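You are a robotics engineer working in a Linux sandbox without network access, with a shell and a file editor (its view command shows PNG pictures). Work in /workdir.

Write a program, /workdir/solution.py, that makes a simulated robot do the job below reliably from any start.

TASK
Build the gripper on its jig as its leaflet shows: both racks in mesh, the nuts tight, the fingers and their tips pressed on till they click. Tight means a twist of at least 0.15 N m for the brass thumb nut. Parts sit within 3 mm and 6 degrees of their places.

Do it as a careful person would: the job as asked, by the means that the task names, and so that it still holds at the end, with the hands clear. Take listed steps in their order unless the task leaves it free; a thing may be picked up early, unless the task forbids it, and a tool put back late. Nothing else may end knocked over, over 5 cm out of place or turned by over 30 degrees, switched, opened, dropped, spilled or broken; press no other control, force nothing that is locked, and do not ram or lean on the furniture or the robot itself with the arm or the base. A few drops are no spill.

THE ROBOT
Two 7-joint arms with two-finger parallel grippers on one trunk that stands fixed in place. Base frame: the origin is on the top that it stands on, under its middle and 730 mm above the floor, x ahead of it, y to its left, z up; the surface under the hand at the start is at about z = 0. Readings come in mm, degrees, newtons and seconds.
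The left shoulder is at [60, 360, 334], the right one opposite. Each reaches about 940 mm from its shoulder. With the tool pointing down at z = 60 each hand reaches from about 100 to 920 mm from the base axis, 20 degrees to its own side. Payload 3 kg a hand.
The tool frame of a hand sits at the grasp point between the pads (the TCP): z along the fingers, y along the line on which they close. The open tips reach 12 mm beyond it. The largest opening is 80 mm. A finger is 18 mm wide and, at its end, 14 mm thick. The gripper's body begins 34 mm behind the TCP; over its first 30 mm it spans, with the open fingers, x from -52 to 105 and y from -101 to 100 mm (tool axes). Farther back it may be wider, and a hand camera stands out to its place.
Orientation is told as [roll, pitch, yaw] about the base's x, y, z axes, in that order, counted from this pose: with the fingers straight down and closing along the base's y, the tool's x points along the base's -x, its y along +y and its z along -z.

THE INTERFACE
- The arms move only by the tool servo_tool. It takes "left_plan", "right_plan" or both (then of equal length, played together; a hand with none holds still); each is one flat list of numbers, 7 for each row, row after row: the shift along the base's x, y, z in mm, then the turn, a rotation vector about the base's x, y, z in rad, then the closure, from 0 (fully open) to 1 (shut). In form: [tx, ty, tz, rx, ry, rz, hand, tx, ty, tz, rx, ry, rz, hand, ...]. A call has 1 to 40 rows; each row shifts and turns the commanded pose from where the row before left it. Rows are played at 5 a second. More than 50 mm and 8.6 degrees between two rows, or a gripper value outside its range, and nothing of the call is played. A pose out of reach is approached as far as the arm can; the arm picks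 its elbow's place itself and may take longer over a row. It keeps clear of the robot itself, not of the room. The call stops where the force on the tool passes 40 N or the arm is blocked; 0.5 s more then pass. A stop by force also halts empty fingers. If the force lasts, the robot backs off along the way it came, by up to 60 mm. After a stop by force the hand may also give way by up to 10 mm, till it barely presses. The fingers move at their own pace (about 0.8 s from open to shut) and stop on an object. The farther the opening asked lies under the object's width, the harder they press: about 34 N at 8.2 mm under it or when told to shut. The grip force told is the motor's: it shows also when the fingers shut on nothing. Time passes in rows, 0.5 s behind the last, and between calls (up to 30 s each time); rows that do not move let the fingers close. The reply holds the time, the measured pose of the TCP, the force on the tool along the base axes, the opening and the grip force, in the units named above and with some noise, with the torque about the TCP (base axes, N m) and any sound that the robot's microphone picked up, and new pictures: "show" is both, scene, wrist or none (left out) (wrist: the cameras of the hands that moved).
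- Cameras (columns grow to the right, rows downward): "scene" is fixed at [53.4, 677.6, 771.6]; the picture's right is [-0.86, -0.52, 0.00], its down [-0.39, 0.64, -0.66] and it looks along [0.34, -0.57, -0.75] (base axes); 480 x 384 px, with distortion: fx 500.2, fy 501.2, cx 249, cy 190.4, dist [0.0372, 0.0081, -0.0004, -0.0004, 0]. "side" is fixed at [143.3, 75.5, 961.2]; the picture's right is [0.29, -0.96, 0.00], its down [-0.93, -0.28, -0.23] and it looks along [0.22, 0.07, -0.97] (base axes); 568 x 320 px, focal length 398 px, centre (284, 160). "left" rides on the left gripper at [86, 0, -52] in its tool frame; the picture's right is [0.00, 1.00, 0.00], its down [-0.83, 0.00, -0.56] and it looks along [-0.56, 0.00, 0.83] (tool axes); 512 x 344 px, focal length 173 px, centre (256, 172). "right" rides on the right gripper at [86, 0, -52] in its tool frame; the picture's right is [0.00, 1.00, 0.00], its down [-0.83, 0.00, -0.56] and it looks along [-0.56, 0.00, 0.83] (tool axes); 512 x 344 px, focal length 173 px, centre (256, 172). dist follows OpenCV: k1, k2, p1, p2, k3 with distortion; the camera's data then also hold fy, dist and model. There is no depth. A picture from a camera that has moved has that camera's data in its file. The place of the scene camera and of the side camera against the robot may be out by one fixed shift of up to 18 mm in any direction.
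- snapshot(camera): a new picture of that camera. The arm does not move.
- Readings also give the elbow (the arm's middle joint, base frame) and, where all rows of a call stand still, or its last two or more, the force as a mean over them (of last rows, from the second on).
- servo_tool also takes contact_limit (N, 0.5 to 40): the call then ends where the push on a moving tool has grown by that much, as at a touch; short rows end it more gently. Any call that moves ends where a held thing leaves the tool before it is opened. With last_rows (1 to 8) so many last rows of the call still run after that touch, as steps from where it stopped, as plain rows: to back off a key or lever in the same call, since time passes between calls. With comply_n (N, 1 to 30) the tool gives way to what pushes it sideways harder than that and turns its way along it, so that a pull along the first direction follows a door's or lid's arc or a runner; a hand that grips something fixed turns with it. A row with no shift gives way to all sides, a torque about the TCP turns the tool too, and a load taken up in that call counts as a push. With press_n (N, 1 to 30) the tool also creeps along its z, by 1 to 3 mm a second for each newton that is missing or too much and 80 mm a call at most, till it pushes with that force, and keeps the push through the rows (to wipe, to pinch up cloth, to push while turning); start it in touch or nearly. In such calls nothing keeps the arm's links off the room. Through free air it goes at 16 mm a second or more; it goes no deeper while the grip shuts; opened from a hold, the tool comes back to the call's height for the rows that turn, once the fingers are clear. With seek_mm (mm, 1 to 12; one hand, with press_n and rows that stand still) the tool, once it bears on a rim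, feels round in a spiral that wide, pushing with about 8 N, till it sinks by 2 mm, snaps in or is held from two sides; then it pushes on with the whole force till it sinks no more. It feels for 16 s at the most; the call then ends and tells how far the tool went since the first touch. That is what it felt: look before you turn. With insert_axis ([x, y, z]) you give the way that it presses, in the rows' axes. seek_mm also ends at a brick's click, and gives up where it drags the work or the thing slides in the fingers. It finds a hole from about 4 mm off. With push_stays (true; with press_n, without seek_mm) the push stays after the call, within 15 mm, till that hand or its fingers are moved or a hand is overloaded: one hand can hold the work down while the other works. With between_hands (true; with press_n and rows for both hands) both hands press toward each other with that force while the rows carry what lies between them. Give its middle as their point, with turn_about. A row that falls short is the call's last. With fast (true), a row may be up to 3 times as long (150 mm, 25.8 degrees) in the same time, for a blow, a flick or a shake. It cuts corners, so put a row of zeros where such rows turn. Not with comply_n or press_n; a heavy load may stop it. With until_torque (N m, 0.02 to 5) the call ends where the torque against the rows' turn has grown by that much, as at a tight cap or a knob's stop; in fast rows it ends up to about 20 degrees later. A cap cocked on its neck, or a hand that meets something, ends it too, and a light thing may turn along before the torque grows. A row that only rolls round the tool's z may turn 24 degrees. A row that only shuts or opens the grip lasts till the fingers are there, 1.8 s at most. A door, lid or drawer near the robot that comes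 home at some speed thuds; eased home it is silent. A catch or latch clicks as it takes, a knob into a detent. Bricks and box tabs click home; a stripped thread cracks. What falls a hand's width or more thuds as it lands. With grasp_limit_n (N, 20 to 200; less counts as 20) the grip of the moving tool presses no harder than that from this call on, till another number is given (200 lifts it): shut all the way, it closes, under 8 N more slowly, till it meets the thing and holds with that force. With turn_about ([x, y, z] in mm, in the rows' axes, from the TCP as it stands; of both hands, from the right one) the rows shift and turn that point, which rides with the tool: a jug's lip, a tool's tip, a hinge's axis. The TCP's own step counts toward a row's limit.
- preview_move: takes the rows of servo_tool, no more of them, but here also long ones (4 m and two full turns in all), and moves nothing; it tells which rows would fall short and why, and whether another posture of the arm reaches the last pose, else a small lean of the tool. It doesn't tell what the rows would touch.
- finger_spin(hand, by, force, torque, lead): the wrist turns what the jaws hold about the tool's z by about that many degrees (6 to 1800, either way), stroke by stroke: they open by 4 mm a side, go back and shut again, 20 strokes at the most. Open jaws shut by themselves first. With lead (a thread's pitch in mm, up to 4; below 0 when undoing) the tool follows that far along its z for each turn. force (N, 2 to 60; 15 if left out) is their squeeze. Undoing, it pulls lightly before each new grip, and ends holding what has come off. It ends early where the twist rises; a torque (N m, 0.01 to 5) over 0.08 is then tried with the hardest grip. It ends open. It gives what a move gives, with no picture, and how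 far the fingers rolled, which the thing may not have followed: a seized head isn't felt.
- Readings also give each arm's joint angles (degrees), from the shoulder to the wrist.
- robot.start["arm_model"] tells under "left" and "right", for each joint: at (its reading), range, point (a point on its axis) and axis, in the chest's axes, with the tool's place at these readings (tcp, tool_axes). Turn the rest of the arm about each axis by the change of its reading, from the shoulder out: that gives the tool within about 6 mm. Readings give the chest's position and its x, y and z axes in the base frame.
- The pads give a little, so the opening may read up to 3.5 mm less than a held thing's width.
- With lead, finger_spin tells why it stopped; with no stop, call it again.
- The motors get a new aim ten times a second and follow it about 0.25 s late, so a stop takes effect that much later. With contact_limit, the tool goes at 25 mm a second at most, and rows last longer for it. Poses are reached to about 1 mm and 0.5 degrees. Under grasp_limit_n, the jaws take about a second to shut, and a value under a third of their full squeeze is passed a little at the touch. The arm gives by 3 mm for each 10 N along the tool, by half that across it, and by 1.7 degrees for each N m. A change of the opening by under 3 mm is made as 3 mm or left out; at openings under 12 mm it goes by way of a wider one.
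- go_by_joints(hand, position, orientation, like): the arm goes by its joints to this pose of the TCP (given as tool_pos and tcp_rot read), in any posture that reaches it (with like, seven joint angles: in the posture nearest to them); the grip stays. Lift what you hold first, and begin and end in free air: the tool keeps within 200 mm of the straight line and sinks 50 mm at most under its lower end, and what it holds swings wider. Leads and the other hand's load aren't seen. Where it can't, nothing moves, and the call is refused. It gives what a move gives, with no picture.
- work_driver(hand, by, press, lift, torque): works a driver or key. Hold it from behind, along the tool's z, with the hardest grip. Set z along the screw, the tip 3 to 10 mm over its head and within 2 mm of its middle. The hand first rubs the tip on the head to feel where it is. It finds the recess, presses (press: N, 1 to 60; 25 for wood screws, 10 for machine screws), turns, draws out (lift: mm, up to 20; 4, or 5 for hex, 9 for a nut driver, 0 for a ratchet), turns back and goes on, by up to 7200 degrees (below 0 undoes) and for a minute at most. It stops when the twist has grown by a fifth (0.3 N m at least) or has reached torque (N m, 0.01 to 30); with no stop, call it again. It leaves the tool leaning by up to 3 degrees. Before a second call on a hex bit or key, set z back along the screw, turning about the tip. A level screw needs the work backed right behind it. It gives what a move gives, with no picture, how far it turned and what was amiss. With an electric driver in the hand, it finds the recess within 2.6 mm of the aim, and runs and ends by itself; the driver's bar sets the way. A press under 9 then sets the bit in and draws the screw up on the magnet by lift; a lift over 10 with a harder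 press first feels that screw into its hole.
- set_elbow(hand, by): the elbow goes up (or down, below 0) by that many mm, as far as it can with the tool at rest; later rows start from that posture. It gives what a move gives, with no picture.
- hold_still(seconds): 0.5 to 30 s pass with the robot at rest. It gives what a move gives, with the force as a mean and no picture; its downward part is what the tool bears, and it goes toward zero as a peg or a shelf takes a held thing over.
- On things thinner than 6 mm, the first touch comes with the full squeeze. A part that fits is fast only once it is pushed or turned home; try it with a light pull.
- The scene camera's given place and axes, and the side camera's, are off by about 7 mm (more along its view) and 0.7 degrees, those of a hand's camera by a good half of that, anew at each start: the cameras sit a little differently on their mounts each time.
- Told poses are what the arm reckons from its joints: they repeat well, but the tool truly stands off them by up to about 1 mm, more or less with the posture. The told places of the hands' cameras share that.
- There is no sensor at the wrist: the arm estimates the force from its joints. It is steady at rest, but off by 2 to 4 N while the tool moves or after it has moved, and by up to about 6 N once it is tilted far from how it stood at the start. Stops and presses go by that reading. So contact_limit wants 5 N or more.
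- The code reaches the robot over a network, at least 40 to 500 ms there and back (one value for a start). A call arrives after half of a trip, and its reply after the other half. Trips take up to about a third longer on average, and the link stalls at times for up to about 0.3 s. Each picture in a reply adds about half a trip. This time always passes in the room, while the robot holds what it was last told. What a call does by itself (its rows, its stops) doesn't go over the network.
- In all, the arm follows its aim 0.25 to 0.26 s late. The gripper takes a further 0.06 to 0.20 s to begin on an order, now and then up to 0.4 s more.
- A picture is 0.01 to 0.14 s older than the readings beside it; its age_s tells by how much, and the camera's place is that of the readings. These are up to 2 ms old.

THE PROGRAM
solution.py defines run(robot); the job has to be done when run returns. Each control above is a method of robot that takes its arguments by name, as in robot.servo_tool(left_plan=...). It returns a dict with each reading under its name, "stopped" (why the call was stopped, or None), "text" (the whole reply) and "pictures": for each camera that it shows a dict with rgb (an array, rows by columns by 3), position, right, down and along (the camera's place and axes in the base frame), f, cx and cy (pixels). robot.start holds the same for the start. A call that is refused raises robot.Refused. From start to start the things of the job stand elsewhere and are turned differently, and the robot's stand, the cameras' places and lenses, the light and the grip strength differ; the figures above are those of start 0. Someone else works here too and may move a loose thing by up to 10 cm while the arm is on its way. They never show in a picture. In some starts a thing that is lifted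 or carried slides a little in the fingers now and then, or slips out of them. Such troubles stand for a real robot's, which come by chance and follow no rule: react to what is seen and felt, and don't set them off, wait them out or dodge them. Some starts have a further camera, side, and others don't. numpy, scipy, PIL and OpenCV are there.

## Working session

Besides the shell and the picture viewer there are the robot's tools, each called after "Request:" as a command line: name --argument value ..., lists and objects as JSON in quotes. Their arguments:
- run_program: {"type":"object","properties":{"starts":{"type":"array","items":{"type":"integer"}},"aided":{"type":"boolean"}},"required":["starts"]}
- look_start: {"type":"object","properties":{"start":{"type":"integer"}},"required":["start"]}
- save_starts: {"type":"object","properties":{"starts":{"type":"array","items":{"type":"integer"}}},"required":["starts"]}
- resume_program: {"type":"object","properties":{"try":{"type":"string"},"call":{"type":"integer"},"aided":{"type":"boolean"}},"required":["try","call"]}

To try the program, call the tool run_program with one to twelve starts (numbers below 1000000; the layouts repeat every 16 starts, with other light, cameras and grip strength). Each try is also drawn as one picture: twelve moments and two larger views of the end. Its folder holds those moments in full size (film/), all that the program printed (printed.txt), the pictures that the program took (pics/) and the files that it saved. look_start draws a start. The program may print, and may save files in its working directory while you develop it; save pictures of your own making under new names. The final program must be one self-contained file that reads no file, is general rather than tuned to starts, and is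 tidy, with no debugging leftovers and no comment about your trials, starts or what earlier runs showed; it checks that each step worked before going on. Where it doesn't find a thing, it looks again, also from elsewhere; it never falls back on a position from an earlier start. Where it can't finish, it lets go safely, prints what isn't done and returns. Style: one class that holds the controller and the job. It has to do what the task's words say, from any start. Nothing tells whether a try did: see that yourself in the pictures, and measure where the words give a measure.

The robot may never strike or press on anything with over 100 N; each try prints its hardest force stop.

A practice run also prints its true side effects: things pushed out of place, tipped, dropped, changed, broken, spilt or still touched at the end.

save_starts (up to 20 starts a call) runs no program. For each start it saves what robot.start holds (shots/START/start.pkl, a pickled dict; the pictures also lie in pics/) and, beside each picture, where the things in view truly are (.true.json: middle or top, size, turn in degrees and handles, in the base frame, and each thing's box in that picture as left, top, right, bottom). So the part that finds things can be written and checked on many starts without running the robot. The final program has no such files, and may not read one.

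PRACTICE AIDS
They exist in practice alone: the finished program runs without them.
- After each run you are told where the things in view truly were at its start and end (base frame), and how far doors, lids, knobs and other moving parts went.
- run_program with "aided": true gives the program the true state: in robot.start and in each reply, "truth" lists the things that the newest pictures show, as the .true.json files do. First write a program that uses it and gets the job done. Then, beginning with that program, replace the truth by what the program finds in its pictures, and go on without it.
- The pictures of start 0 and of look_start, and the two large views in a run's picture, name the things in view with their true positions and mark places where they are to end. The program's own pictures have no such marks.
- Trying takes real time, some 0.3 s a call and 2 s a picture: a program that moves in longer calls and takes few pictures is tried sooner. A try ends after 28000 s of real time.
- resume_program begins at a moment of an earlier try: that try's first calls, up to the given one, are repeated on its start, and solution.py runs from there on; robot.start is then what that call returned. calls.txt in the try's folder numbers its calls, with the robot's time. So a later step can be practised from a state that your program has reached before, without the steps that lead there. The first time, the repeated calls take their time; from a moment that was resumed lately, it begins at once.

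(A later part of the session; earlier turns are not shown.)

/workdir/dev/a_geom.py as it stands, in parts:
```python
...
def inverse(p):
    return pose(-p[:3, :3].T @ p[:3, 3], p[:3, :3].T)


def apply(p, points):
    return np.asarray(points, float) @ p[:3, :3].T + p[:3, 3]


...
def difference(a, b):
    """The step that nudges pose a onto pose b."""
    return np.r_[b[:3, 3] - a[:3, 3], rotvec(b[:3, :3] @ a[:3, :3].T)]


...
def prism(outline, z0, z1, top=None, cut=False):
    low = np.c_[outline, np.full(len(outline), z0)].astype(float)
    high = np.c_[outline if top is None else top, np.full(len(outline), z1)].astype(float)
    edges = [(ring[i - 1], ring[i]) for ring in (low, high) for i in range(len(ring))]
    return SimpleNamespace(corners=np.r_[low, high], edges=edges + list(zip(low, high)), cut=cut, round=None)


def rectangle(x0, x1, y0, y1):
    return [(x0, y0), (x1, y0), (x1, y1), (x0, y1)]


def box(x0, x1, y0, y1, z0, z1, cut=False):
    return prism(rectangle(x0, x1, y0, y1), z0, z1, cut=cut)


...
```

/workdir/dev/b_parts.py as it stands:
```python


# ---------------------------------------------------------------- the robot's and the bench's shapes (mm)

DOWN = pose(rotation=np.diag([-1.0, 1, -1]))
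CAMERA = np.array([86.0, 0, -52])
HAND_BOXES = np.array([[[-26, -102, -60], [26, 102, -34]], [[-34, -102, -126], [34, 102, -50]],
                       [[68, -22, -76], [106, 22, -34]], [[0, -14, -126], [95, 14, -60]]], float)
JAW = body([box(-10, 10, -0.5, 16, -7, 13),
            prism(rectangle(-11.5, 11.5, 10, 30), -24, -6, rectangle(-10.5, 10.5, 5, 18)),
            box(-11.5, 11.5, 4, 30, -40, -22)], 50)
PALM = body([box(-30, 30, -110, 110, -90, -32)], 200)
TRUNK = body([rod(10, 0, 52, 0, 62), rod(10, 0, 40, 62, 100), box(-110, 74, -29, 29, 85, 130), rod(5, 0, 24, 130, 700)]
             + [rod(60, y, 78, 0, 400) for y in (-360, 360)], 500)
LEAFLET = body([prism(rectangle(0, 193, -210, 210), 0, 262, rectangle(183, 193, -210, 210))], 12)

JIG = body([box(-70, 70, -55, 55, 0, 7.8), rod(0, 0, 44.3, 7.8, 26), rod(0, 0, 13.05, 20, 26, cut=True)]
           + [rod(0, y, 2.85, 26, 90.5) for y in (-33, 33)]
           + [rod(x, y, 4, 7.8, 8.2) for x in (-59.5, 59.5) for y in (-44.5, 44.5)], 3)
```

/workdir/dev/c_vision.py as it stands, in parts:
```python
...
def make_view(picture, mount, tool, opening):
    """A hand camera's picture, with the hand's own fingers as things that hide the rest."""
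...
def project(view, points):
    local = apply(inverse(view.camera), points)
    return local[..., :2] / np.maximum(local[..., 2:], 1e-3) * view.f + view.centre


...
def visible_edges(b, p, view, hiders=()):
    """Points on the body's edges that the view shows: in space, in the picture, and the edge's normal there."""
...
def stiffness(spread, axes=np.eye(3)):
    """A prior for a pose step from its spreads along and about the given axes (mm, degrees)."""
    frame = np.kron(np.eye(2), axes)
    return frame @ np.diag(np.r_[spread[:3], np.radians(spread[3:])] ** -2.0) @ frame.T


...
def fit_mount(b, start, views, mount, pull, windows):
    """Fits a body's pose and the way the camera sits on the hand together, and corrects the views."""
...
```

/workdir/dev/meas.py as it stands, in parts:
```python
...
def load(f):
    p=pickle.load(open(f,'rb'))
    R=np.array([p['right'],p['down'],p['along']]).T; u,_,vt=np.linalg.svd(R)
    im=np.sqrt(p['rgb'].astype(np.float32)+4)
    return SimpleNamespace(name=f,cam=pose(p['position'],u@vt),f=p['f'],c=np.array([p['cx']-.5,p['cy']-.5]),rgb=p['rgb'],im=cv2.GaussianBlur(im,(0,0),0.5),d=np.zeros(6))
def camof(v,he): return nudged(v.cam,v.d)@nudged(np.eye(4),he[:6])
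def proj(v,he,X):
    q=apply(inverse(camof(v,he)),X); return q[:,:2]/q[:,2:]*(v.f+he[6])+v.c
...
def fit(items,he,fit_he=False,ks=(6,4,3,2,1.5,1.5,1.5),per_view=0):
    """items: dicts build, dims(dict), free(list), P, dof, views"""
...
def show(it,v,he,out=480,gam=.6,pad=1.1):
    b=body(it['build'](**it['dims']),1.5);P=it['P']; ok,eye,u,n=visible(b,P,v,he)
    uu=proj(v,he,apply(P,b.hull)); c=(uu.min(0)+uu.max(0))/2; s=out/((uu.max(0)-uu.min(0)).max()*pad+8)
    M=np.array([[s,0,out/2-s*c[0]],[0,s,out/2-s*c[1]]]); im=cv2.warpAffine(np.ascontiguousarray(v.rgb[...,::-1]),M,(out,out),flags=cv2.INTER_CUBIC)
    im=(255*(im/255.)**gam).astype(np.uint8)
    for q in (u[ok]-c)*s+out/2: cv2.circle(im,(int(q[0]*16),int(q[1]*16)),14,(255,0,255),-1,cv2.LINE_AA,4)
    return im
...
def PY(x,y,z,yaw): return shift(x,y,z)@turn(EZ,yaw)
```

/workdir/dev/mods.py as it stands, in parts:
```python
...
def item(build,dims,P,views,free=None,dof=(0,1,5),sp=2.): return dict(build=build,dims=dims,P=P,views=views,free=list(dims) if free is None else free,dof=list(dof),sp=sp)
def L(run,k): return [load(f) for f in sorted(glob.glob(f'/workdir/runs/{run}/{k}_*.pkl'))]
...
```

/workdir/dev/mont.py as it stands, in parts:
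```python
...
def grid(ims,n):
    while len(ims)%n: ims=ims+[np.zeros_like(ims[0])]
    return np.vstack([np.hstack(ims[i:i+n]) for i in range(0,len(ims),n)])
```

```bash
cd /workdir; cat dev/meas.py dev/mods.py dev/mont.py
```

```text
import sys,glob,pickle; sys.path.insert(0,'/workdir/dev')
from a_geom import *
from mont import grid
def load(f):
    p=pickle.load(open(f,'rb'))
    R=np.array([p['right'],p['down'],p['along']]).T; u,_,vt=np.linalg.svd(R)
    im=np.sqrt(p['rgb'].astype(np.float32)+4)
    return SimpleNamespace(name=f,cam=pose(p['position'],u@vt),f=p['f'],c=np.array([p['cx']-.5,p['cy']-.5]),rgb=p['rgb'],im=cv2.GaussianBlur(im,(0,0),0.5),d=np.zeros(6))
def camof(v,he): return nudged(v.cam,v.d)@nudged(np.eye(4),he[:6])
def proj(v,he,X):
    q=apply(inverse(camof(v,he)),X); return q[:,:2]/q[:,2:]*(v.f+he[6])+v.c
def allpts(b,eye):
    p,t=outline_of_rounds(b,eye); return np.r_[b.points,p],np.r_[b.tangents,t]
def visible(b,P,v,he,eye=None):
    eye=apply(inverse(P),camof(v,he)[:3,3]); p,t=allpts(b,eye); r=p-eye
    h=first_hit(b,eye,r); ok=h>1-0.7/np.linalg.norm(r,axis=1)
    u=proj(v,he,apply(P,p)); d=proj(v,he,apply(P,p+t*.5))-u
    ok&=(u[:,0]>6)&(u[:,0]<505)&(u[:,1]>5)&(u[:,1]<215)&(np.linalg.norm(d,axis=1)>0.08)
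    d=unit(d); return ok,eye,u,np.c_[-d[:,1],d[:,0]]
def search(v,u,n,k):
    s=np.arange(-k-1,k+1.01,0.5); t=np.c_[n[:,1],-n[:,0]]
    prof=0
    for o in(-.7,0,.7):
        g=(u[:,None]+s[None,:,None]*n[:,None]+o*t[:,None]).astype(np.float32)
        prof=prof+cv2.remap(v.im,g[...,0],g[...,1],cv2.INTER_CUBIC)/3
    g=np.linalg.norm(prof[:,2:]-prof[:,:-2],axis=2); s=s[1:-1]
    pk=(g[:,1:-1]>=g[:,2:])&(g[:,1:-1]>g[:,:-2])
    sc=np.where(pk,np.minimum(g[:,1:-1],1.2)*np.exp(-.5*(s[1:-1]/(k*.6))**2),0); j=sc.argmax(1)+1; i=np.arange(len(u))
    a,b_,c=g[i,j-1],g[i,j],g[i,j+1]; off=s[j]+.25*(a-c)/np.minimum(a-2*b_+c,-1e-6)
    w=np.clip((b_-.2)/.6,0,1)*(sc.max(1)>0)
    return off,w
def fit(items,he,fit_he=False,ks=(6,4,3,2,1.5,1.5,1.5),per_view=0):
    """items: dicts build, dims(dict), free(list), P, dof, views"""
    for k in ks:
        obs=[]; x0=[]; pri=[]
        for it in items:
            b=body(it['build'](**it['dims']),it.get('sp',2.)); it['b']=b
            ds=[]
            for nme in it['free']:
                d=dict(it['dims']); d[nme]+=1e-3; so=it['build'](**d); b2=SimpleNamespace(**vars(b))
                p2,t2=edge_samples(so,b.spacing)
                if len(p2)!=len(b.crease):
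                    d[nme]-=2e-3; so=it['build'](**d); p2,t2=edge_samples(so,b.spacing); b2.sg=-1
                else: b2.sg=1
                b2.points=p2[b.crease]; b2.rounds=[s.round for s in so if s.round and not s.cut]; ds.append(b2)
            it['ds']=ds
        views=list({id(v):v for it in items for v in it['views']}.values())
        n=7+sum(len(it['dof'])+len(it['free']) for it in items); nv=n; n+=3*len(views)
        A=[];r=[];W=[]; o=7
        for it in items:
            b=it['b'];P=it['P']; it['o']=o; rr=[]
            for v in it['views']:
                ok,eye,u,nn=visible(b,P,v,he)
                if ok.sum()<5: continue
                p=allpts(b,eye)[0][ok];u=u[ok];nn=nn[ok]; off,w=search(v,u,nn,k); J=np.zeros((len(p),n)); X=apply(P,p)
                dn=lambda u2,e:((u2-u)*nn).sum(1)/e
                for j in range(7):
                    e=np.zeros(7); e[j]=1e-4; J[:,j]=dn(proj(v,he+e,X),1e-4)
                for a,j in enumerate(it['dof']):
                    e=np.zeros(6); e[j]=1e-4; J[:,o+a]=dn(proj(v,he,apply(nudged(P,e),p)),1e-4)
                for a,b2 in enumerate(it['ds']):
                    p2=allpts(b2,eye)[0]
                    if len(p2)==len(ok): J[:,o+len(it['dof'])+a]=dn(proj(v,he,apply(P,p2[ok])),1e-3*b2.sg)
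                vi=[id(x) for x in views].index(id(v))
                for j in range(3): J[:,nv+3*vi+j]=dn(proj(v,he,X-np.eye(3)[j]*1e-3),1e-3)
                A.append(J);r.append(off);W.append(w); rr.append(np.abs(off[w>.5]))
            it['res']=np.median(np.concatenate(rr)); o+=len(it['dof'])+len(it['free'])
        A=np.concatenate(A);r=np.concatenate(r);W=np.concatenate(W)
        lam=np.full(n,1e-2); lam[:7]=[1.]*3+[3e5]*3+[1e8 if fit_he<2 else 1e-2] if fit_he else 1e12; lam[nv:]=per_view or 1e12
        cur=np.zeros(n); cur[nv:]=np.concatenate([v.d[:3] for v in views]) if per_view else 0
        x=np.zeros(n); cur[:7]=he*bool(fit_he)
        for _ in range(5):
            w=W/(1+((r-A@x)/(k*.25))**2); x=np.linalg.solve(A.T@(A*w[:,None])+np.diag(lam),A.T@(w*r)-lam*cur)
        he=he+x[:7]
        for i,v in enumerate(views): v.d[:3]+=x[nv+3*i:nv+3*i+3]
        for it in items:
            o=it['o']; e=np.zeros(6); e[it['dof']]=x[o:o+len(it['dof'])]; it['P']=nudged(it['P'],e)
            for a,nme in enumerate(it['free']): it['dims'][nme]+=np.clip(x[o+len(it['dof'])+a],-1.5,1.5)
    for it in items:
        it['b']=body(it['build'](**it['dims']),it.get('sp',2.))
        print(it['build'].__name__,'res %.2f'%it['res'],np.round(it['P'][:3,3],2),np.round(Rotation.from_matrix(it['P'][:3,:3]).as_euler('xyz',degrees=True),2),{k:round(float(x),2) for k,x in it['dims'].items() if k in it['free']})
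    if fit_he: print('he',np.round(he[:3],2),np.round(np.degrees(he[3:6]),3),round(he[6],2))
    return he
def show(it,v,he,out=480,gam=.6,pad=1.1):
    b=body(it['build'](**it['dims']),1.5);P=it['P']; ok,eye,u,n=visible(b,P,v,he)
    uu=proj(v,he,apply(P,b.hull)); c=(uu.min(0)+uu.max(0))/2; s=out/((uu.max(0)-uu.min(0)).max()*pad+8)
    M=np.array([[s,0,out/2-s*c[0]],[0,s,out/2-s*c[1]]]); im=cv2.warpAffine(np.ascontiguousarray(v.rgb[...,::-1]),M,(out,out),flags=cv2.INTER_CUBIC)
    im=(255*(im/255.)**gam).astype(np.uint8)
    for q in (u[ok]-c)*s+out/2: cv2.circle(im,(int(q[0]*16),int(q[1]*16)),14,(255,0,255),-1,cv2.LINE_AA,4)
    return im
def ortho(v,he,P,z,hx,hy,s=6,gam=.6,step=10):
    xs=np.arange(-hx*s,hx*s)/s; ys=-np.arange(-hy*s,hy*s)/s; X,Y=np.meshgrid(xs,ys)
    u=proj(v,he,apply(P,np.c_[X.ravel(),Y.ravel(),np.full(X.size,z)])).astype(np.float32).reshape(*X.shape,2)
    im=cv2.remap(np.ascontiguousarray(v.rgb[...,::-1]),u[...,0],u[...,1],cv2.INTER_CUBIC); im=(255*(im/255.)**gam).astype(np.uint8)
    for x in range(-(hx//step)*step,hx,step):
        for y in range(-(hy//step)*step,hy,step): cv2.drawMarker(im,(int((x+hx)*s),int((hy-y)*s)),(255,0,255) if x and y else (0,255,255),0,5)
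    return im
def PY(x,y,z,yaw): return shift(x,y,z)@turn(EZ,yaw)
from meas import *
def jig(a,b,t,r,h,pr,pd,sy,sr,sh,scx,scy):
    return [box(-a,a,-b,b,0,t),rod(0,0,r,t,h),rod(0,0,pr,h-pd,h,cut=True)]+[rod(0,s*sy,sr,h,sh) for s in(-1,1)]+[rod(i*scx,j*scy,4,t,t+.6) for i in(-1,1) for j in(-1,1)]
def housing(a,b,h,r,sy,sr):
    return [box(-a,a,-b,b,0,h),rod(0,0,r,0,h,cut=True)]+[rod(0,s*sy,sr,0,h,cut=True) for s in(-1,1)]
def guide(a,b,bi,h,t,rw,r0,rh,sy,br,bh,sr,cr,ew,el):
    return [box(-a,a,-b,b,0,t),box(-a,a,bi,b,t,h),box(-a,a,-b,-bi,t,h),box(r0,a,-rw,rw,t,rh),box(-a,-r0,-rw,rw,t,rh),box(-ew,ew,-el,el,0,t),rod(0,0,cr,0,t,cut=True)]+[rod(0,s*sy,br,t,bh) for s in(-1,1)]+[rod(0,s*sy,sr,0,bh,cut=True) for s in(-1,1)]
def cover(a,b,t,ew,el,cr,sy,sr,x0,x1,y0,y1):
    return [box(-a,a,-b,b,0,t),box(-ew,ew,-el,el,0,t),rod(0,0,cr,0,t,cut=True),box(x0,x1,y0,y1,0,t,True),box(-x1,-x0,-y1,-y0,0,t,True)]+[rod(0,s*sy,sr,0,t,cut=True) for s in(-1,1)]
def item(build,dims,P,views,free=None,dof=(0,1,5),sp=2.): return dict(build=build,dims=dims,P=P,views=views,free=list(dims) if free is None else free,dof=list(dof),sp=sp)
def L(run,k): return [load(f) for f in sorted(glob.glob(f'/workdir/runs/{run}/{k}_*.pkl'))]
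def rack(a,y0,y1,h,px0,px1,py0,py1,ph,pc,t0,pitch,tb,tt,ty,th):
    s=[box(-a,a,y0,y1,0,h),box(px0,px1,py0,py1,h,ph-pc),prism(rectangle(px0,px1,py0,py1),ph-pc,ph,rectangle(px0+pc*.6,px1-pc*.6,py0+pc*.6,py1-pc*.6))]
    for i in range(9):
        x=t0+i*pitch
        s.append(prism([(x-tb,y0),(x-tt,ty),(x+tt,ty),(x+tb,y0)],0,th))
    return s
def finger(x0,x1,y0,y1,h,bx0,bx1,by0,by1,H,sx0,sx1,sy0,sy1):
    return [box(x0,x1,y0,y1,0,h),box(bx0,bx1,by0,by1,h,H),box(sx0,sx1,sy0,sy1,0,14,True)]
def tip(a,b,h,sa,sb): return [box(-a,a,-b,b,0,h),box(-sa,sa,-sb,sb,0,14,True)]
def nut(r,h,sr): return [rod(0,0,r,0,h),rod(0,0,sr,0,h,cut=True)]
def pinion(r,h,sr,rr,th,tr,tb,tt,n=10):
    s=[rod(0,0,r,th,h),rod(0,0,rr,0,th),rod(0,0,sr,0,h,cut=True)]
    for i in range(n):
        a=2*np.pi*i/n; R=np.array([[np.cos(a),np.sin(a)],[-np.sin(a),np.cos(a)]])
        s.append(prism(np.array([(rr-.3,-tb),(tr,-tt),(tr,tt),(rr-.3,tb)])@R,0,th))
    return s
def motor(r,h,sr,H): return [rod(0,0,r,0,h),rod(0,0,sr,h,H)]
import cv2, numpy as np, sys, pickle
def proj(p,X):
    X=np.atleast_2d(np.array(X,float))-p['position']
    z=X@p['along']; return np.c_[X@p['right']/z*p['f']+p['cx'],X@p['down']/z*p['f']+p['cy']]
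def crop(p,c,half,out=380,gam=1.0):
    uv=proj(p,c)[0]; z=(np.array(c)-p['position'])@p['along']; r=half*p['f']/z
    s=out/(2*r); M=np.array([[s,0,out/2-s*uv[0]],[0,s,out/2-s*uv[1]]])
    im=cv2.warpAffine(np.ascontiguousarray(p['rgb'][...,::-1]),M,(out,out),flags=cv2.INTER_CUBIC)
    return (255*(im/255.)**gam).astype(np.uint8)
def grid(ims,n):
    while len(ims)%n: ims=ims+[np.zeros_like(ims[0])]
    return np.vstack([np.hstack(ims[i:i+n]) for i in range(0,len(ims),n)])
```

```bash
cd /workdir; cat dev/m4.py; echo ------; cat dev/m5.py; ls runs/007_start0 | head -100; cat shots/0/pics/*scene*.true.json | head -c 3500
```

```text
from mods import *
def lv(s,c):
    p=pickle.load(open(f'/workdir/shots/{s}/start.pkl','rb'))['pictures'][c]; pickle.dump(p,open('/tmp/t.pkl','wb')); return load('/tmp/t.pkl')
he=np.zeros(7)
ims=[]
for s,c,z in((2,'side',0),(10,'side',0),(5,'scene',0),(7,'scene',0),(8,'scene',0),(9,'side',0)):
    im=ortho(lv(s,c),he,PY(0,0,0,-90)@shift(-100,100,0),z,400,270,1,step=50,gam=.7); ims.append(cv2.resize(im,None,fx=.8,fy=.8))
cv2.imwrite('/workdir/v/a.png',grid(ims,3))
for s in range(16):
    d=pickle.load(open(f'/workdir/shots/{s}/start.pkl','rb')); print(s,d['arm_model']['left']['point'][0],d['arm_model']['right']['point'][0],d['left_joint angles'],d['right_joint angles'])
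------
from mods import *
ims=[]
for g,w in(('0',80),('0.4',48),('0.75',20),('1.0',0)):
    v=load(f'/workdir/runs/005_start0/g{g}.pkl')
    T=v.cam@inverse(pose([86,0,-52],np.array([[0,1,0],[-.8253,0,-.5646],[-.5646,0,.8253]]).T))
    im=cv2.resize(np.ascontiguousarray(v.rgb[130:,46:466,::-1]),None,fx=2.25,fy=2.25,interpolation=cv2.INTER_CUBIC); im=(255*(im/255.)**.6).astype(np.uint8)
    for s in(-1,1):
        for bx in (box(-9,9,w/2,w/2+14,-8,12),box(-10.5,10.5,w/2+6,w/2+27,-42,-14)):
            for a,b in bx.edges:
                u=(proj(v,np.zeros(7),apply(T,np.array([a,b])*[1,s,1]))-[46,130]+.5)*2.25
                if s>0: cv2.line(im,tuple(u[0].astype(int).tolist()),tuple(u[1].astype(int).tolist()),(255,0,255),1)
    ims.append(im)
cv2.imwrite('/workdir/v/a.png',grid(ims,2))
calls.txt
cover_01.pkl
cover_02.pkl
cover_03.pkl
cover_04.pkl
cover_05.pkl
cover_06.pkl
cover_07.pkl
cover_08.pkl
cover_09.pkl
cover_10.pkl
cover_13.pkl
cover_14.pkl
film
film.png
finger_01.pkl
finger_02.pkl
finger_03.pkl
finger_04.pkl
finger_05.pkl
finger_06.pkl
finger_07.pkl
finger_08.pkl
finger_09.pkl
finger_10.pkl
finger_12.pkl
finger_13.pkl
finger_14.pkl
jig_0.pkl
jig_1.pkl
jig_2.pkl
jig_3.pkl
jig_4.pkl
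jig_6.pkl
jig_7.pkl
motor_01.pkl
motor_02.pkl
motor_03.pkl
motor_04.pkl
motor_05.pkl
motor_06.pkl
motor_07.pkl
motor_08.pkl
motor_09.pkl
motor_10.pkl
motor_11.pkl
motor_13.pkl
motor_14.pkl
nut_01.pkl
nut_02.pkl
nut_03.pkl
nut_04.pkl
nut_05.pkl
nut_06.pkl
nut_07.pkl
nut_08.pkl
nut_09.pkl
nut_12.pkl
nut_13.pkl
nut_14.pkl
pics
printed.txt
rack_02.pkl
rack_03.pkl
rack_04.pkl
rack_05.pkl
rack_07.pkl
rack_09.pkl
rack_11.pkl
rack_12.pkl
rack_14.pkl
solution.py
tip_01.pkl
tip_02.pkl
tip_03.pkl
tip_05.pkl
tip_09.pkl
tip_12.pkl
tip_14.pkl
{"time_s": 0.0, "things": [{"name": "gear motor", "centre": [509.0, 129.0, 32.0], "size": [25.0, 25.0, 63.0], "yaw": 24.0, "tilt": 0, "foot_top_z": [0.0, 63.0], "box": [194, 165, 209, 190]}, {"name": "motor housing", "centre": [273.0, 350.0, 18.0], "size": [48.0, 82.0, 35.0], "yaw": -82.0, "tilt": 0, "foot_top_z": [0.0, 35.0], "box": [216, 293, 272, 344]}, {"name": "rack guide", "centre": [162.0, 117.0, 7.0], "size": [116.0, 82.0, 14.0], "yaw": -133.0, "tilt": 0, "foot_top_z": [0.0, 14.0], "box": [326, 231, 364, 269]}, {"name": "brass pinion", "centre": [270.0, 248.0, 12.0], "size": [23.0, 23.0, 24.0], "yaw": -47.0, "tilt": 0, "foot_top_z": [0.0, 24.0], "box": [269, 268, 282, 285]}, {"name": "slotted cover", "centre": [482.0, 5.0, 15.0], "size": [116.0, 82.0, 6.0], "yaw": -90.0, "tilt": 0, "foot_top_z": [12.0, 18.0], "box": [221, 131, 266, 171]}, {"name": "toothed rack", "centre": [516.0, 220.0, 16.0], "size": [56.0, 11.0, 32.0], "yaw": -78.0, "tilt": 0, "foot_top_z": [0.0, 32.0], "box": [166, 201, 182, 225]}, {"name": "toothed rack", "centre": [373.0, 314.0, 16.0], "size": [56.0, 11.0, 32.0], "yaw": -1.0, "tilt": 0, "foot_top_z": [0.0, 32.0], "box": [194, 269, 222, 288]}, {"name": "brass thumb nut", "centre": [362.0, -5.0, 8.0], "size": [20.0, 20.0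, 16.0], "yaw": 179.0, "tilt": 0, "foot_top_z": [0.0, 16.0], "box": [289, 164, 299, 175]}, {"name": "gripper finger", "centre": [297.0, 68.0, 6.0], "size": [19.0, 32.0, 62.0], "yaw": 14.0, "tilt": 103, "foot_top_z": [-10.0, 22.0], "box": [291, 195, 323, 215]}, {"name": "rubber fingertip", "centre": [370.0, -58.0, 8.0], "size": [15.0, 25.0, 22.0], "yaw": -63.0, "tilt": 90, "foot_top_z": [0.0, 15.0], "box": [296, 148, 308, 160]}, {"name": "brass thumb nut", "centre": [314.0, -14.0, 8.0], "size": [20.0, 20.0, 16.0], "yaw": 165.0, "tilt": 0, "foot_top_z": [0.0, 16.0], "box": [312, 170, 322, 180]}, {"name": "gripper finger", "centre": [399.0, 55.0, 6.0], "size": [19.0, 32.0, 62.0], "yaw": -86.0, "tilt": 103, "foot_top_z": [-10.0, 22.0], "box": [252, 171, 278, 195]}, {"name": "rubber fingertip", "centre": [300.0, 161.0, 8.0], "size": [15.0, 25.0, 22.0], "yaw": -19.0, "tilt": 90, "foot_top_z": [0.0, 15.0], "box": [275, 228, 292, 244]}, {"name": "gripper leaflet", "centre": [646.0, 175.0, 133.0], "size": [420.0, 193.0, 265.0], "yaw": -90.0, "tilt": 0, "foot_top_z": [0.0, 265.0], "box": [29, 42, 228, 267]}, {"name": "idler wheel", "centre": [487.0, -230.0, 6.0], "size": [44.0, 44.0, 12.0], "yaw": -90.0, "tilt": 0, "foot_top_z": [0.0, 12.0], "box": [282, 88, 300, 103]}]}
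```

View /workdir/start0/pics/000_scene.png

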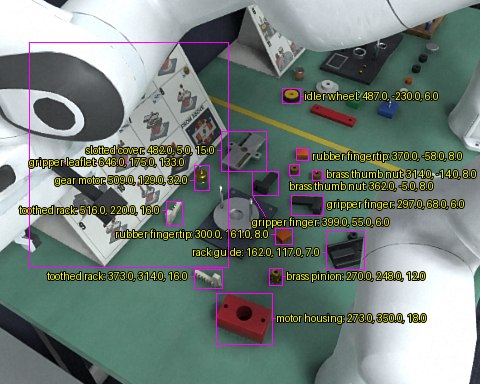

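```bash
cd /workdir/dev; cat > m6.py <<'E'
from mods import *
import time
exec(open('b_parts.py').read()); exec(open('c_vision.py').read())
def LV(run,k,mount=np.eye(4)):
    out=[]
    for f in sorted(glob.glob(f'/workdir/runs/{run}/{k}_*.pkl')):
        p=pickle.load(open(f,'rb')); out.append(make_view(p,mount,p['tool'],p['opening'])); out[-1].name=f
    return out
if __name__=='__main__':
    vs=LV('007_start0','jig'); t=time.time()
    P,m,a=fit_mount(JIG,PY(396,175,0,-90),vs,np.eye(4),stiffness([10,10,3,.3,.3,5]),(6,5,4,3,2,1.5,1.5,1.5))
    print(time.time()-t,np.round(P,3),difference(np.eye(4),m)*[1,1,1,57.3,57.3,57.3],a)
    pickle.dump(difference(np.eye(4),m),open('he0.pkl','wb'))
    ims=[]
    for v in vs:
        pts,px,n=visible_edges(JIG,P,v); c=project(v,np.array([396,175,30.])); s=2.2
        im=cv2.warpAffine(np.ascontiguousarray(v.rgb[...,::-1]),np.array([[s,0,200-s*c[0]],[0,s,200-s*c[1]]]),(400,400),flags=cv2.INTER_CUBIC); im=(255*(im/255.)**.6).astype(np.uint8)
        for q in (px-c)*s+200: cv2.circle(im,(int(q[0]*16),int(q[1]*16)),12,(255,0,255),-1,cv2.LINE_AA,4)
        ims.append(im)
    cv2.imwrite('/workdir/v/a.png',grid(ims,4))
E
python m6.py
```

```text
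0.2176833152770996 [[ 1.00000e-03  1.00000e+00 -1.00000e-03  3.98486e+02]
 [-1.00000e+00  1.00000e-03  1.00000e-03  1.74767e+02]
 [ 1.00000e-03  1.00000e-03  1.00000e+00 -6.26000e-01]
 [ 0.00000e+00  0.00000e+00  0.00000e+00  1.00000e+00]] [-4.43274975  1.58766997 -3.28209425 -0.17198093 -0.1904219   0.05140986] 0.84633964
```

View /workdir/v/a.png

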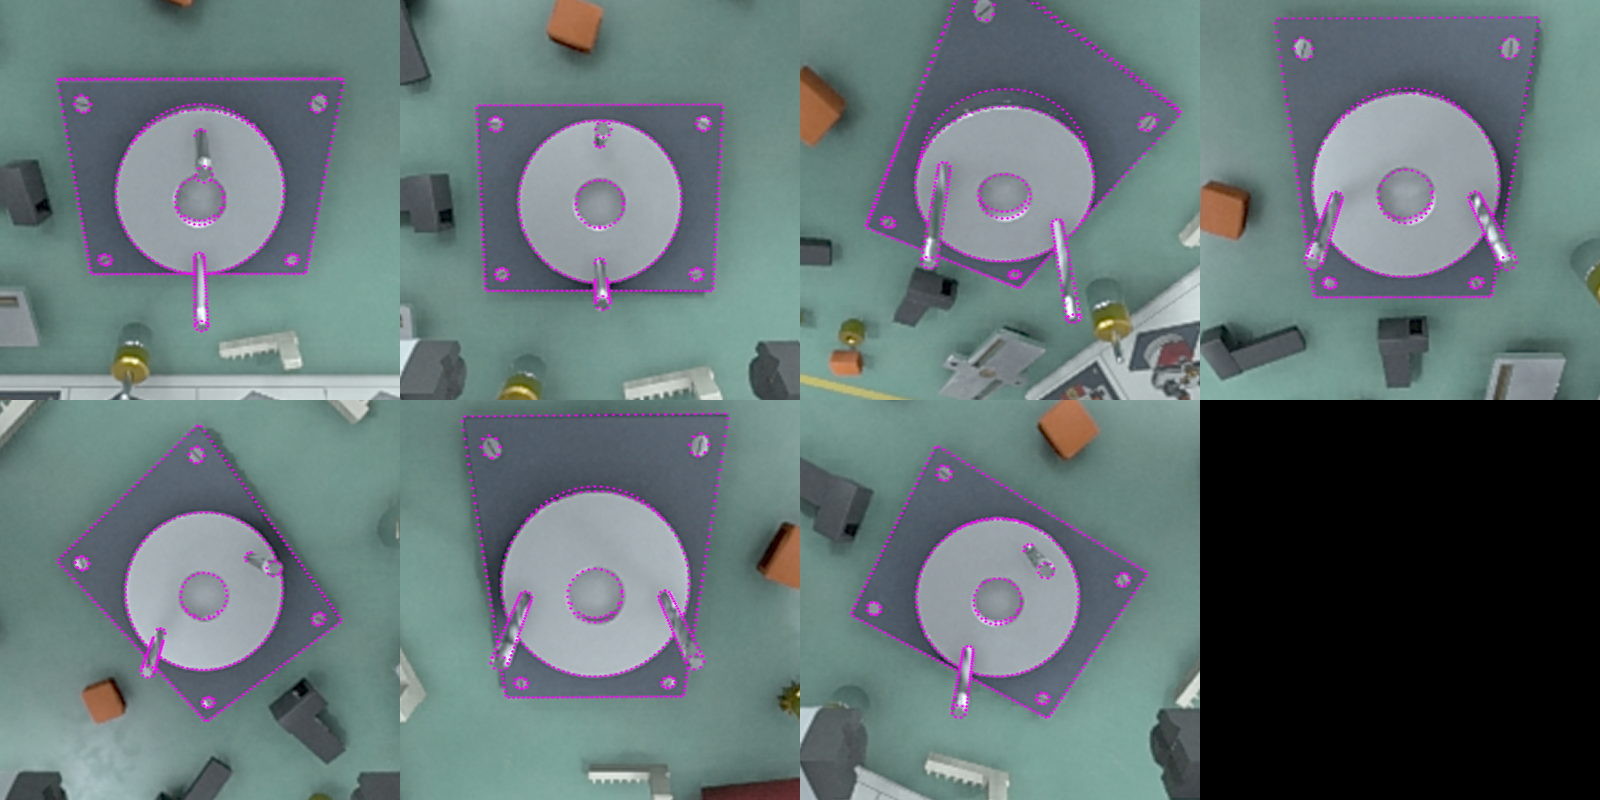

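```bash
cd /workdir/dev; cat > m7.py <<'E'
from mods import *
import sys
he=np.r_[pickle.load(open('he0.pkl','rb')),0]
k=sys.argv[1]; c=np.array(eval(sys.argv[2]),float); half=float(sys.argv[3]); gam=float(sys.argv[4]); run=sys.argv[5] if len(sys.argv)>5 else '007_start0'
ims=[]
for v in L(run,k)[:12]:
    u=proj(v,he,c[None])[0]; z=apply(inverse(camof(v,he)),c)[2]; s=200/(half*v.f/z)
    im=cv2.warpAffine(np.ascontiguousarray(v.rgb[...,::-1]),np.array([[s,0,200-s*u[0]],[0,s,200-s*u[1]]]),(400,400),flags=cv2.INTER_CUBIC); im=(255*(im/255.)**gam).astype(np.uint8)
    cv2.putText(im,v.name[-6:-4],(5,20),0,.6,(0,0,255),2); cv2.drawMarker(im,(200,200),(255,0,255),0,8); ims.append(im)
cv2.imwrite('/workdir/v/a.png',grid(ims,4))
E
python m7.py rack "(373,314,14)" 42 1.2
```

```text
(no output)
```

View /workdir/v/a.png

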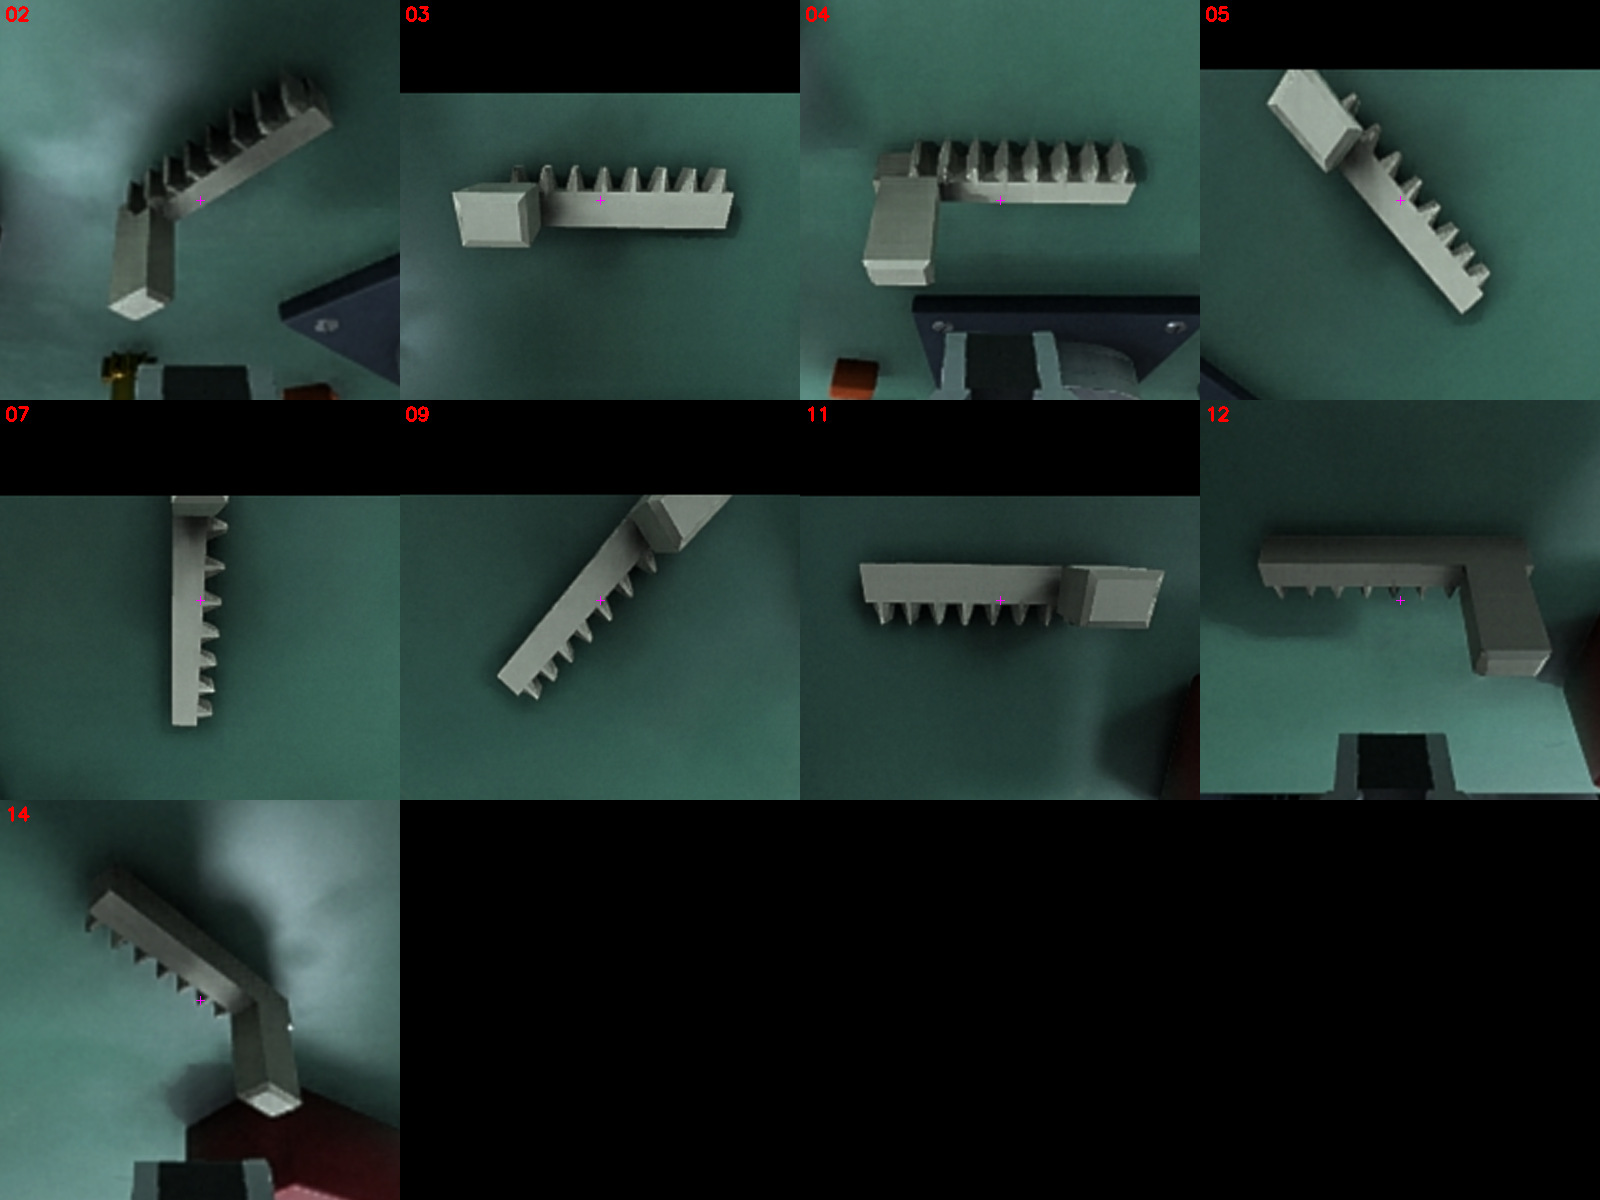

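```bash
cd /workdir/dev; cat > m8.py <<'E'
from mods import *
he=np.r_[pickle.load(open('he0.pkl','rb')),0]
def rack(a,y0,y1,h,px0,px1,py0,py1,ph,pc,pw,t0,pitch,tb,tt,ty,th):
    s=[box(-a,a,y0,y1,0,h),box(px0,px1,py0,py1,h,ph-pc),prism(rectangle(px0,px1,py0,py1),ph-pc,ph,rectangle(px0+pw,px1-pw,py0+pw,py1-pw))]
    for i in range(8):
        x=t0+i*pitch
        s.append(prism([(x-tb,y1),(x-tt,ty),(x+tt,ty),(x+tb,y1)],3,th))
    return s
vs=L('007_start0','rack')
it=item(rack,dict(a=28,y0=-5.5,y1=1.8,h=9,px0=-26,px1=-14,py0=-5.5,py1=2.8,ph=32,pc=2,pw=1,t0=-19,pitch=6.283,tb=1.8,tt=.5,ty=5.5,th=6),PY(373,314,0,-1),vs,[],dof=(0,1,2,5),sp=1.5)
fit([it],he,ks=(8,6,4,3),per_view=5)
it['free']=[k for k in it['dims'] if k not in('y0',)]
fit([it],he,ks=(3,3,2,2,1.5,1.5,1.5),per_view=5)
print([np.round(v.d[:3],1) for v in vs])
cv2.imwrite('/workdir/v/a.png',grid([show(it,v,he,500,1) for v in vs],3))
E
python m8.py
```

```text
rack res 0.42 [3.7375e+02 3.1363e+02 2.4000e-01] [ 0.    0.   -0.82] {}
rack res 0.18 [374.   313.65   0.81] [ 0.    0.   -0.69] {'a': 28.35, 'y1': 1.35, 'h': 8.72, 'px0': -26.44, 'px1': -14.27, 'py0': -5.43, 'py1': 2.73, 'ph': 30.76, 'pc': 1.24, 'pw': 1.2, 't0': -18.8, 'pitch': 6.25, 'tb': 2.43, 'tt': 0.81, 'ty': 5.51, 'th': 4.92}
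[array([0.2, 0.1, 0.2]), array([ 0.1, -0.1,  0. ]), array([-0. ,  0. , -0.1]), array([ 0.1, -0.2, -0.1]), array([ 0. ,  0.1, -0. ]), array([ 0. ,  0.2, -0.1]), array([-0.3, -0.1,  0. ]), array([-0.1,  0.3, -0. ]), array([-0. , -0.3,  0. ])]
```

View /workdir/v/a.png

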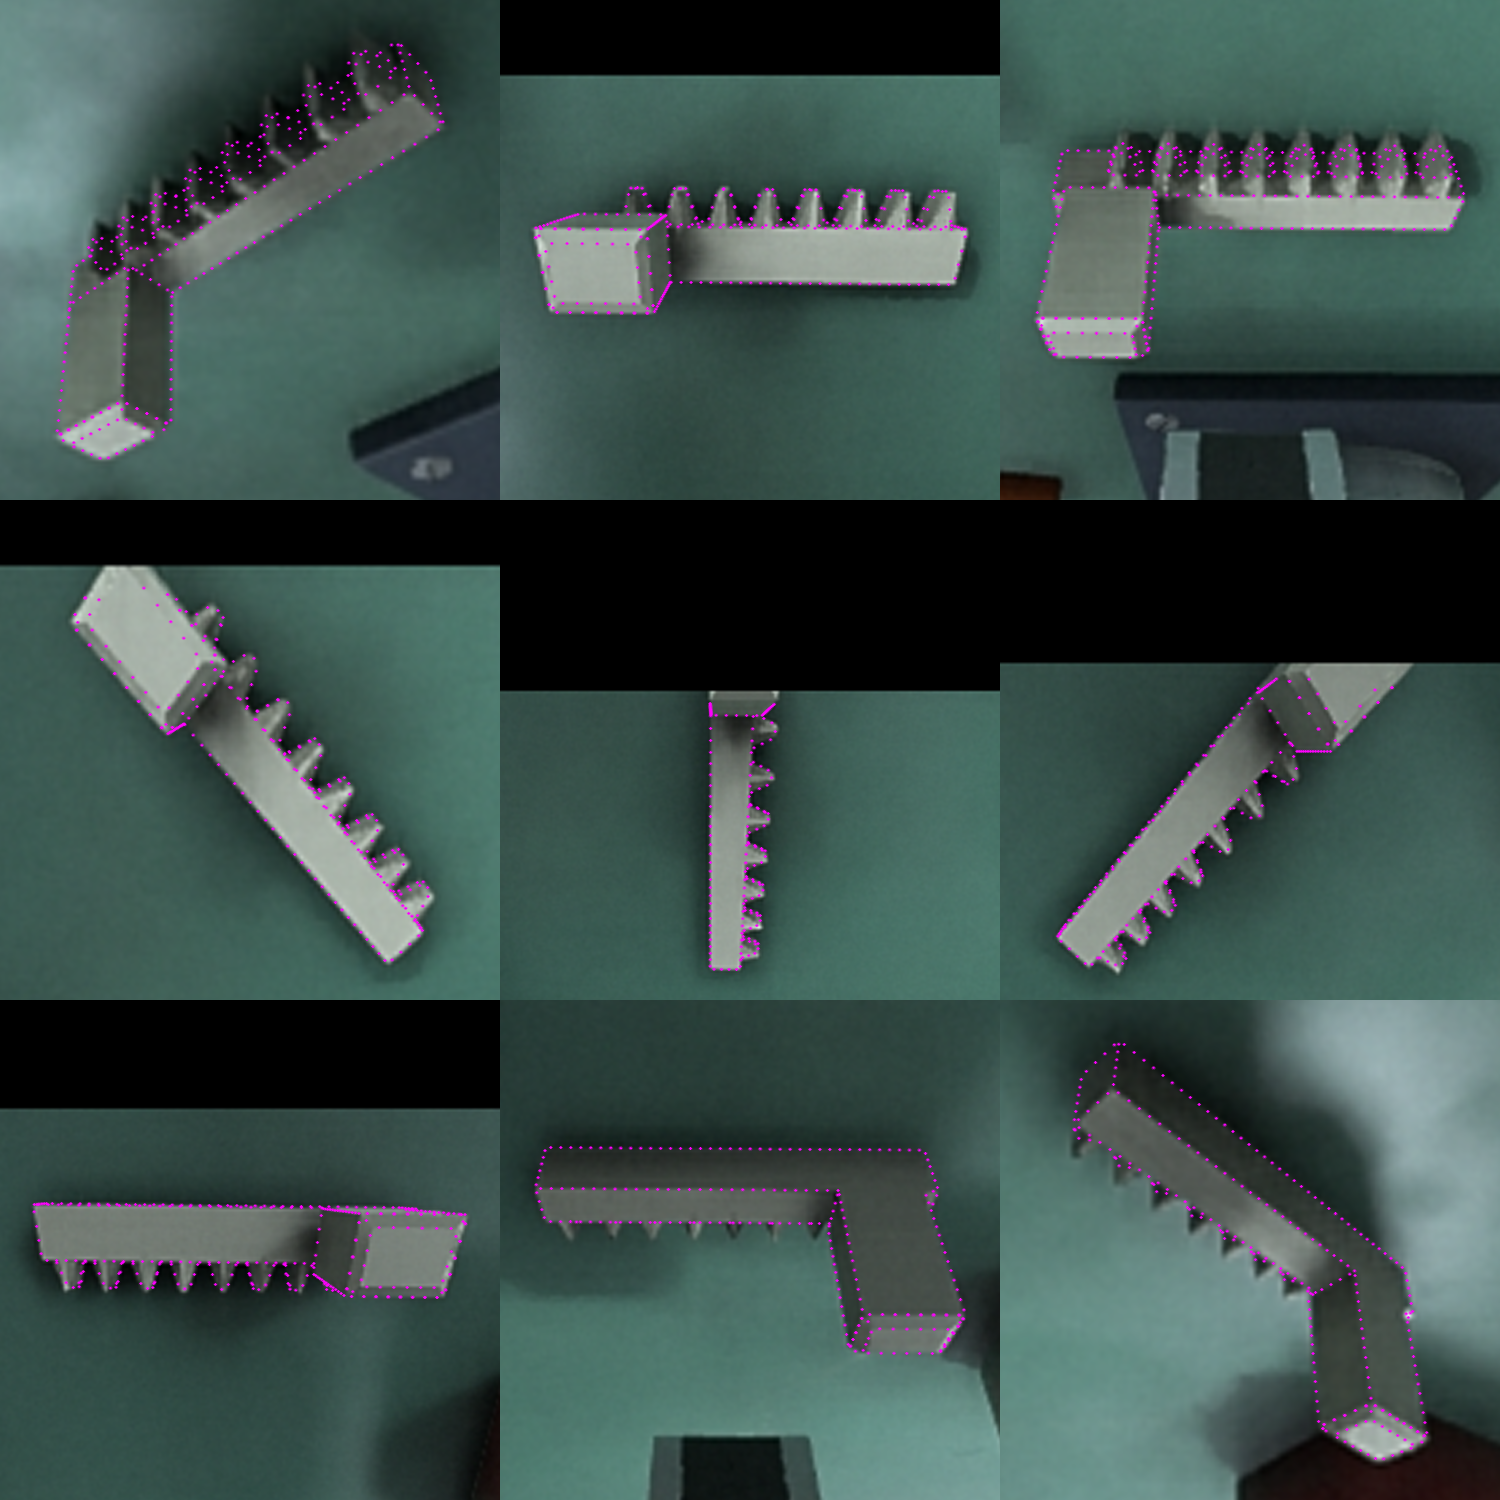

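```bash
cd /workdir/dev; python m7.py finger "(297,68,10)" 45 0.55
```

```text
(no output)
```

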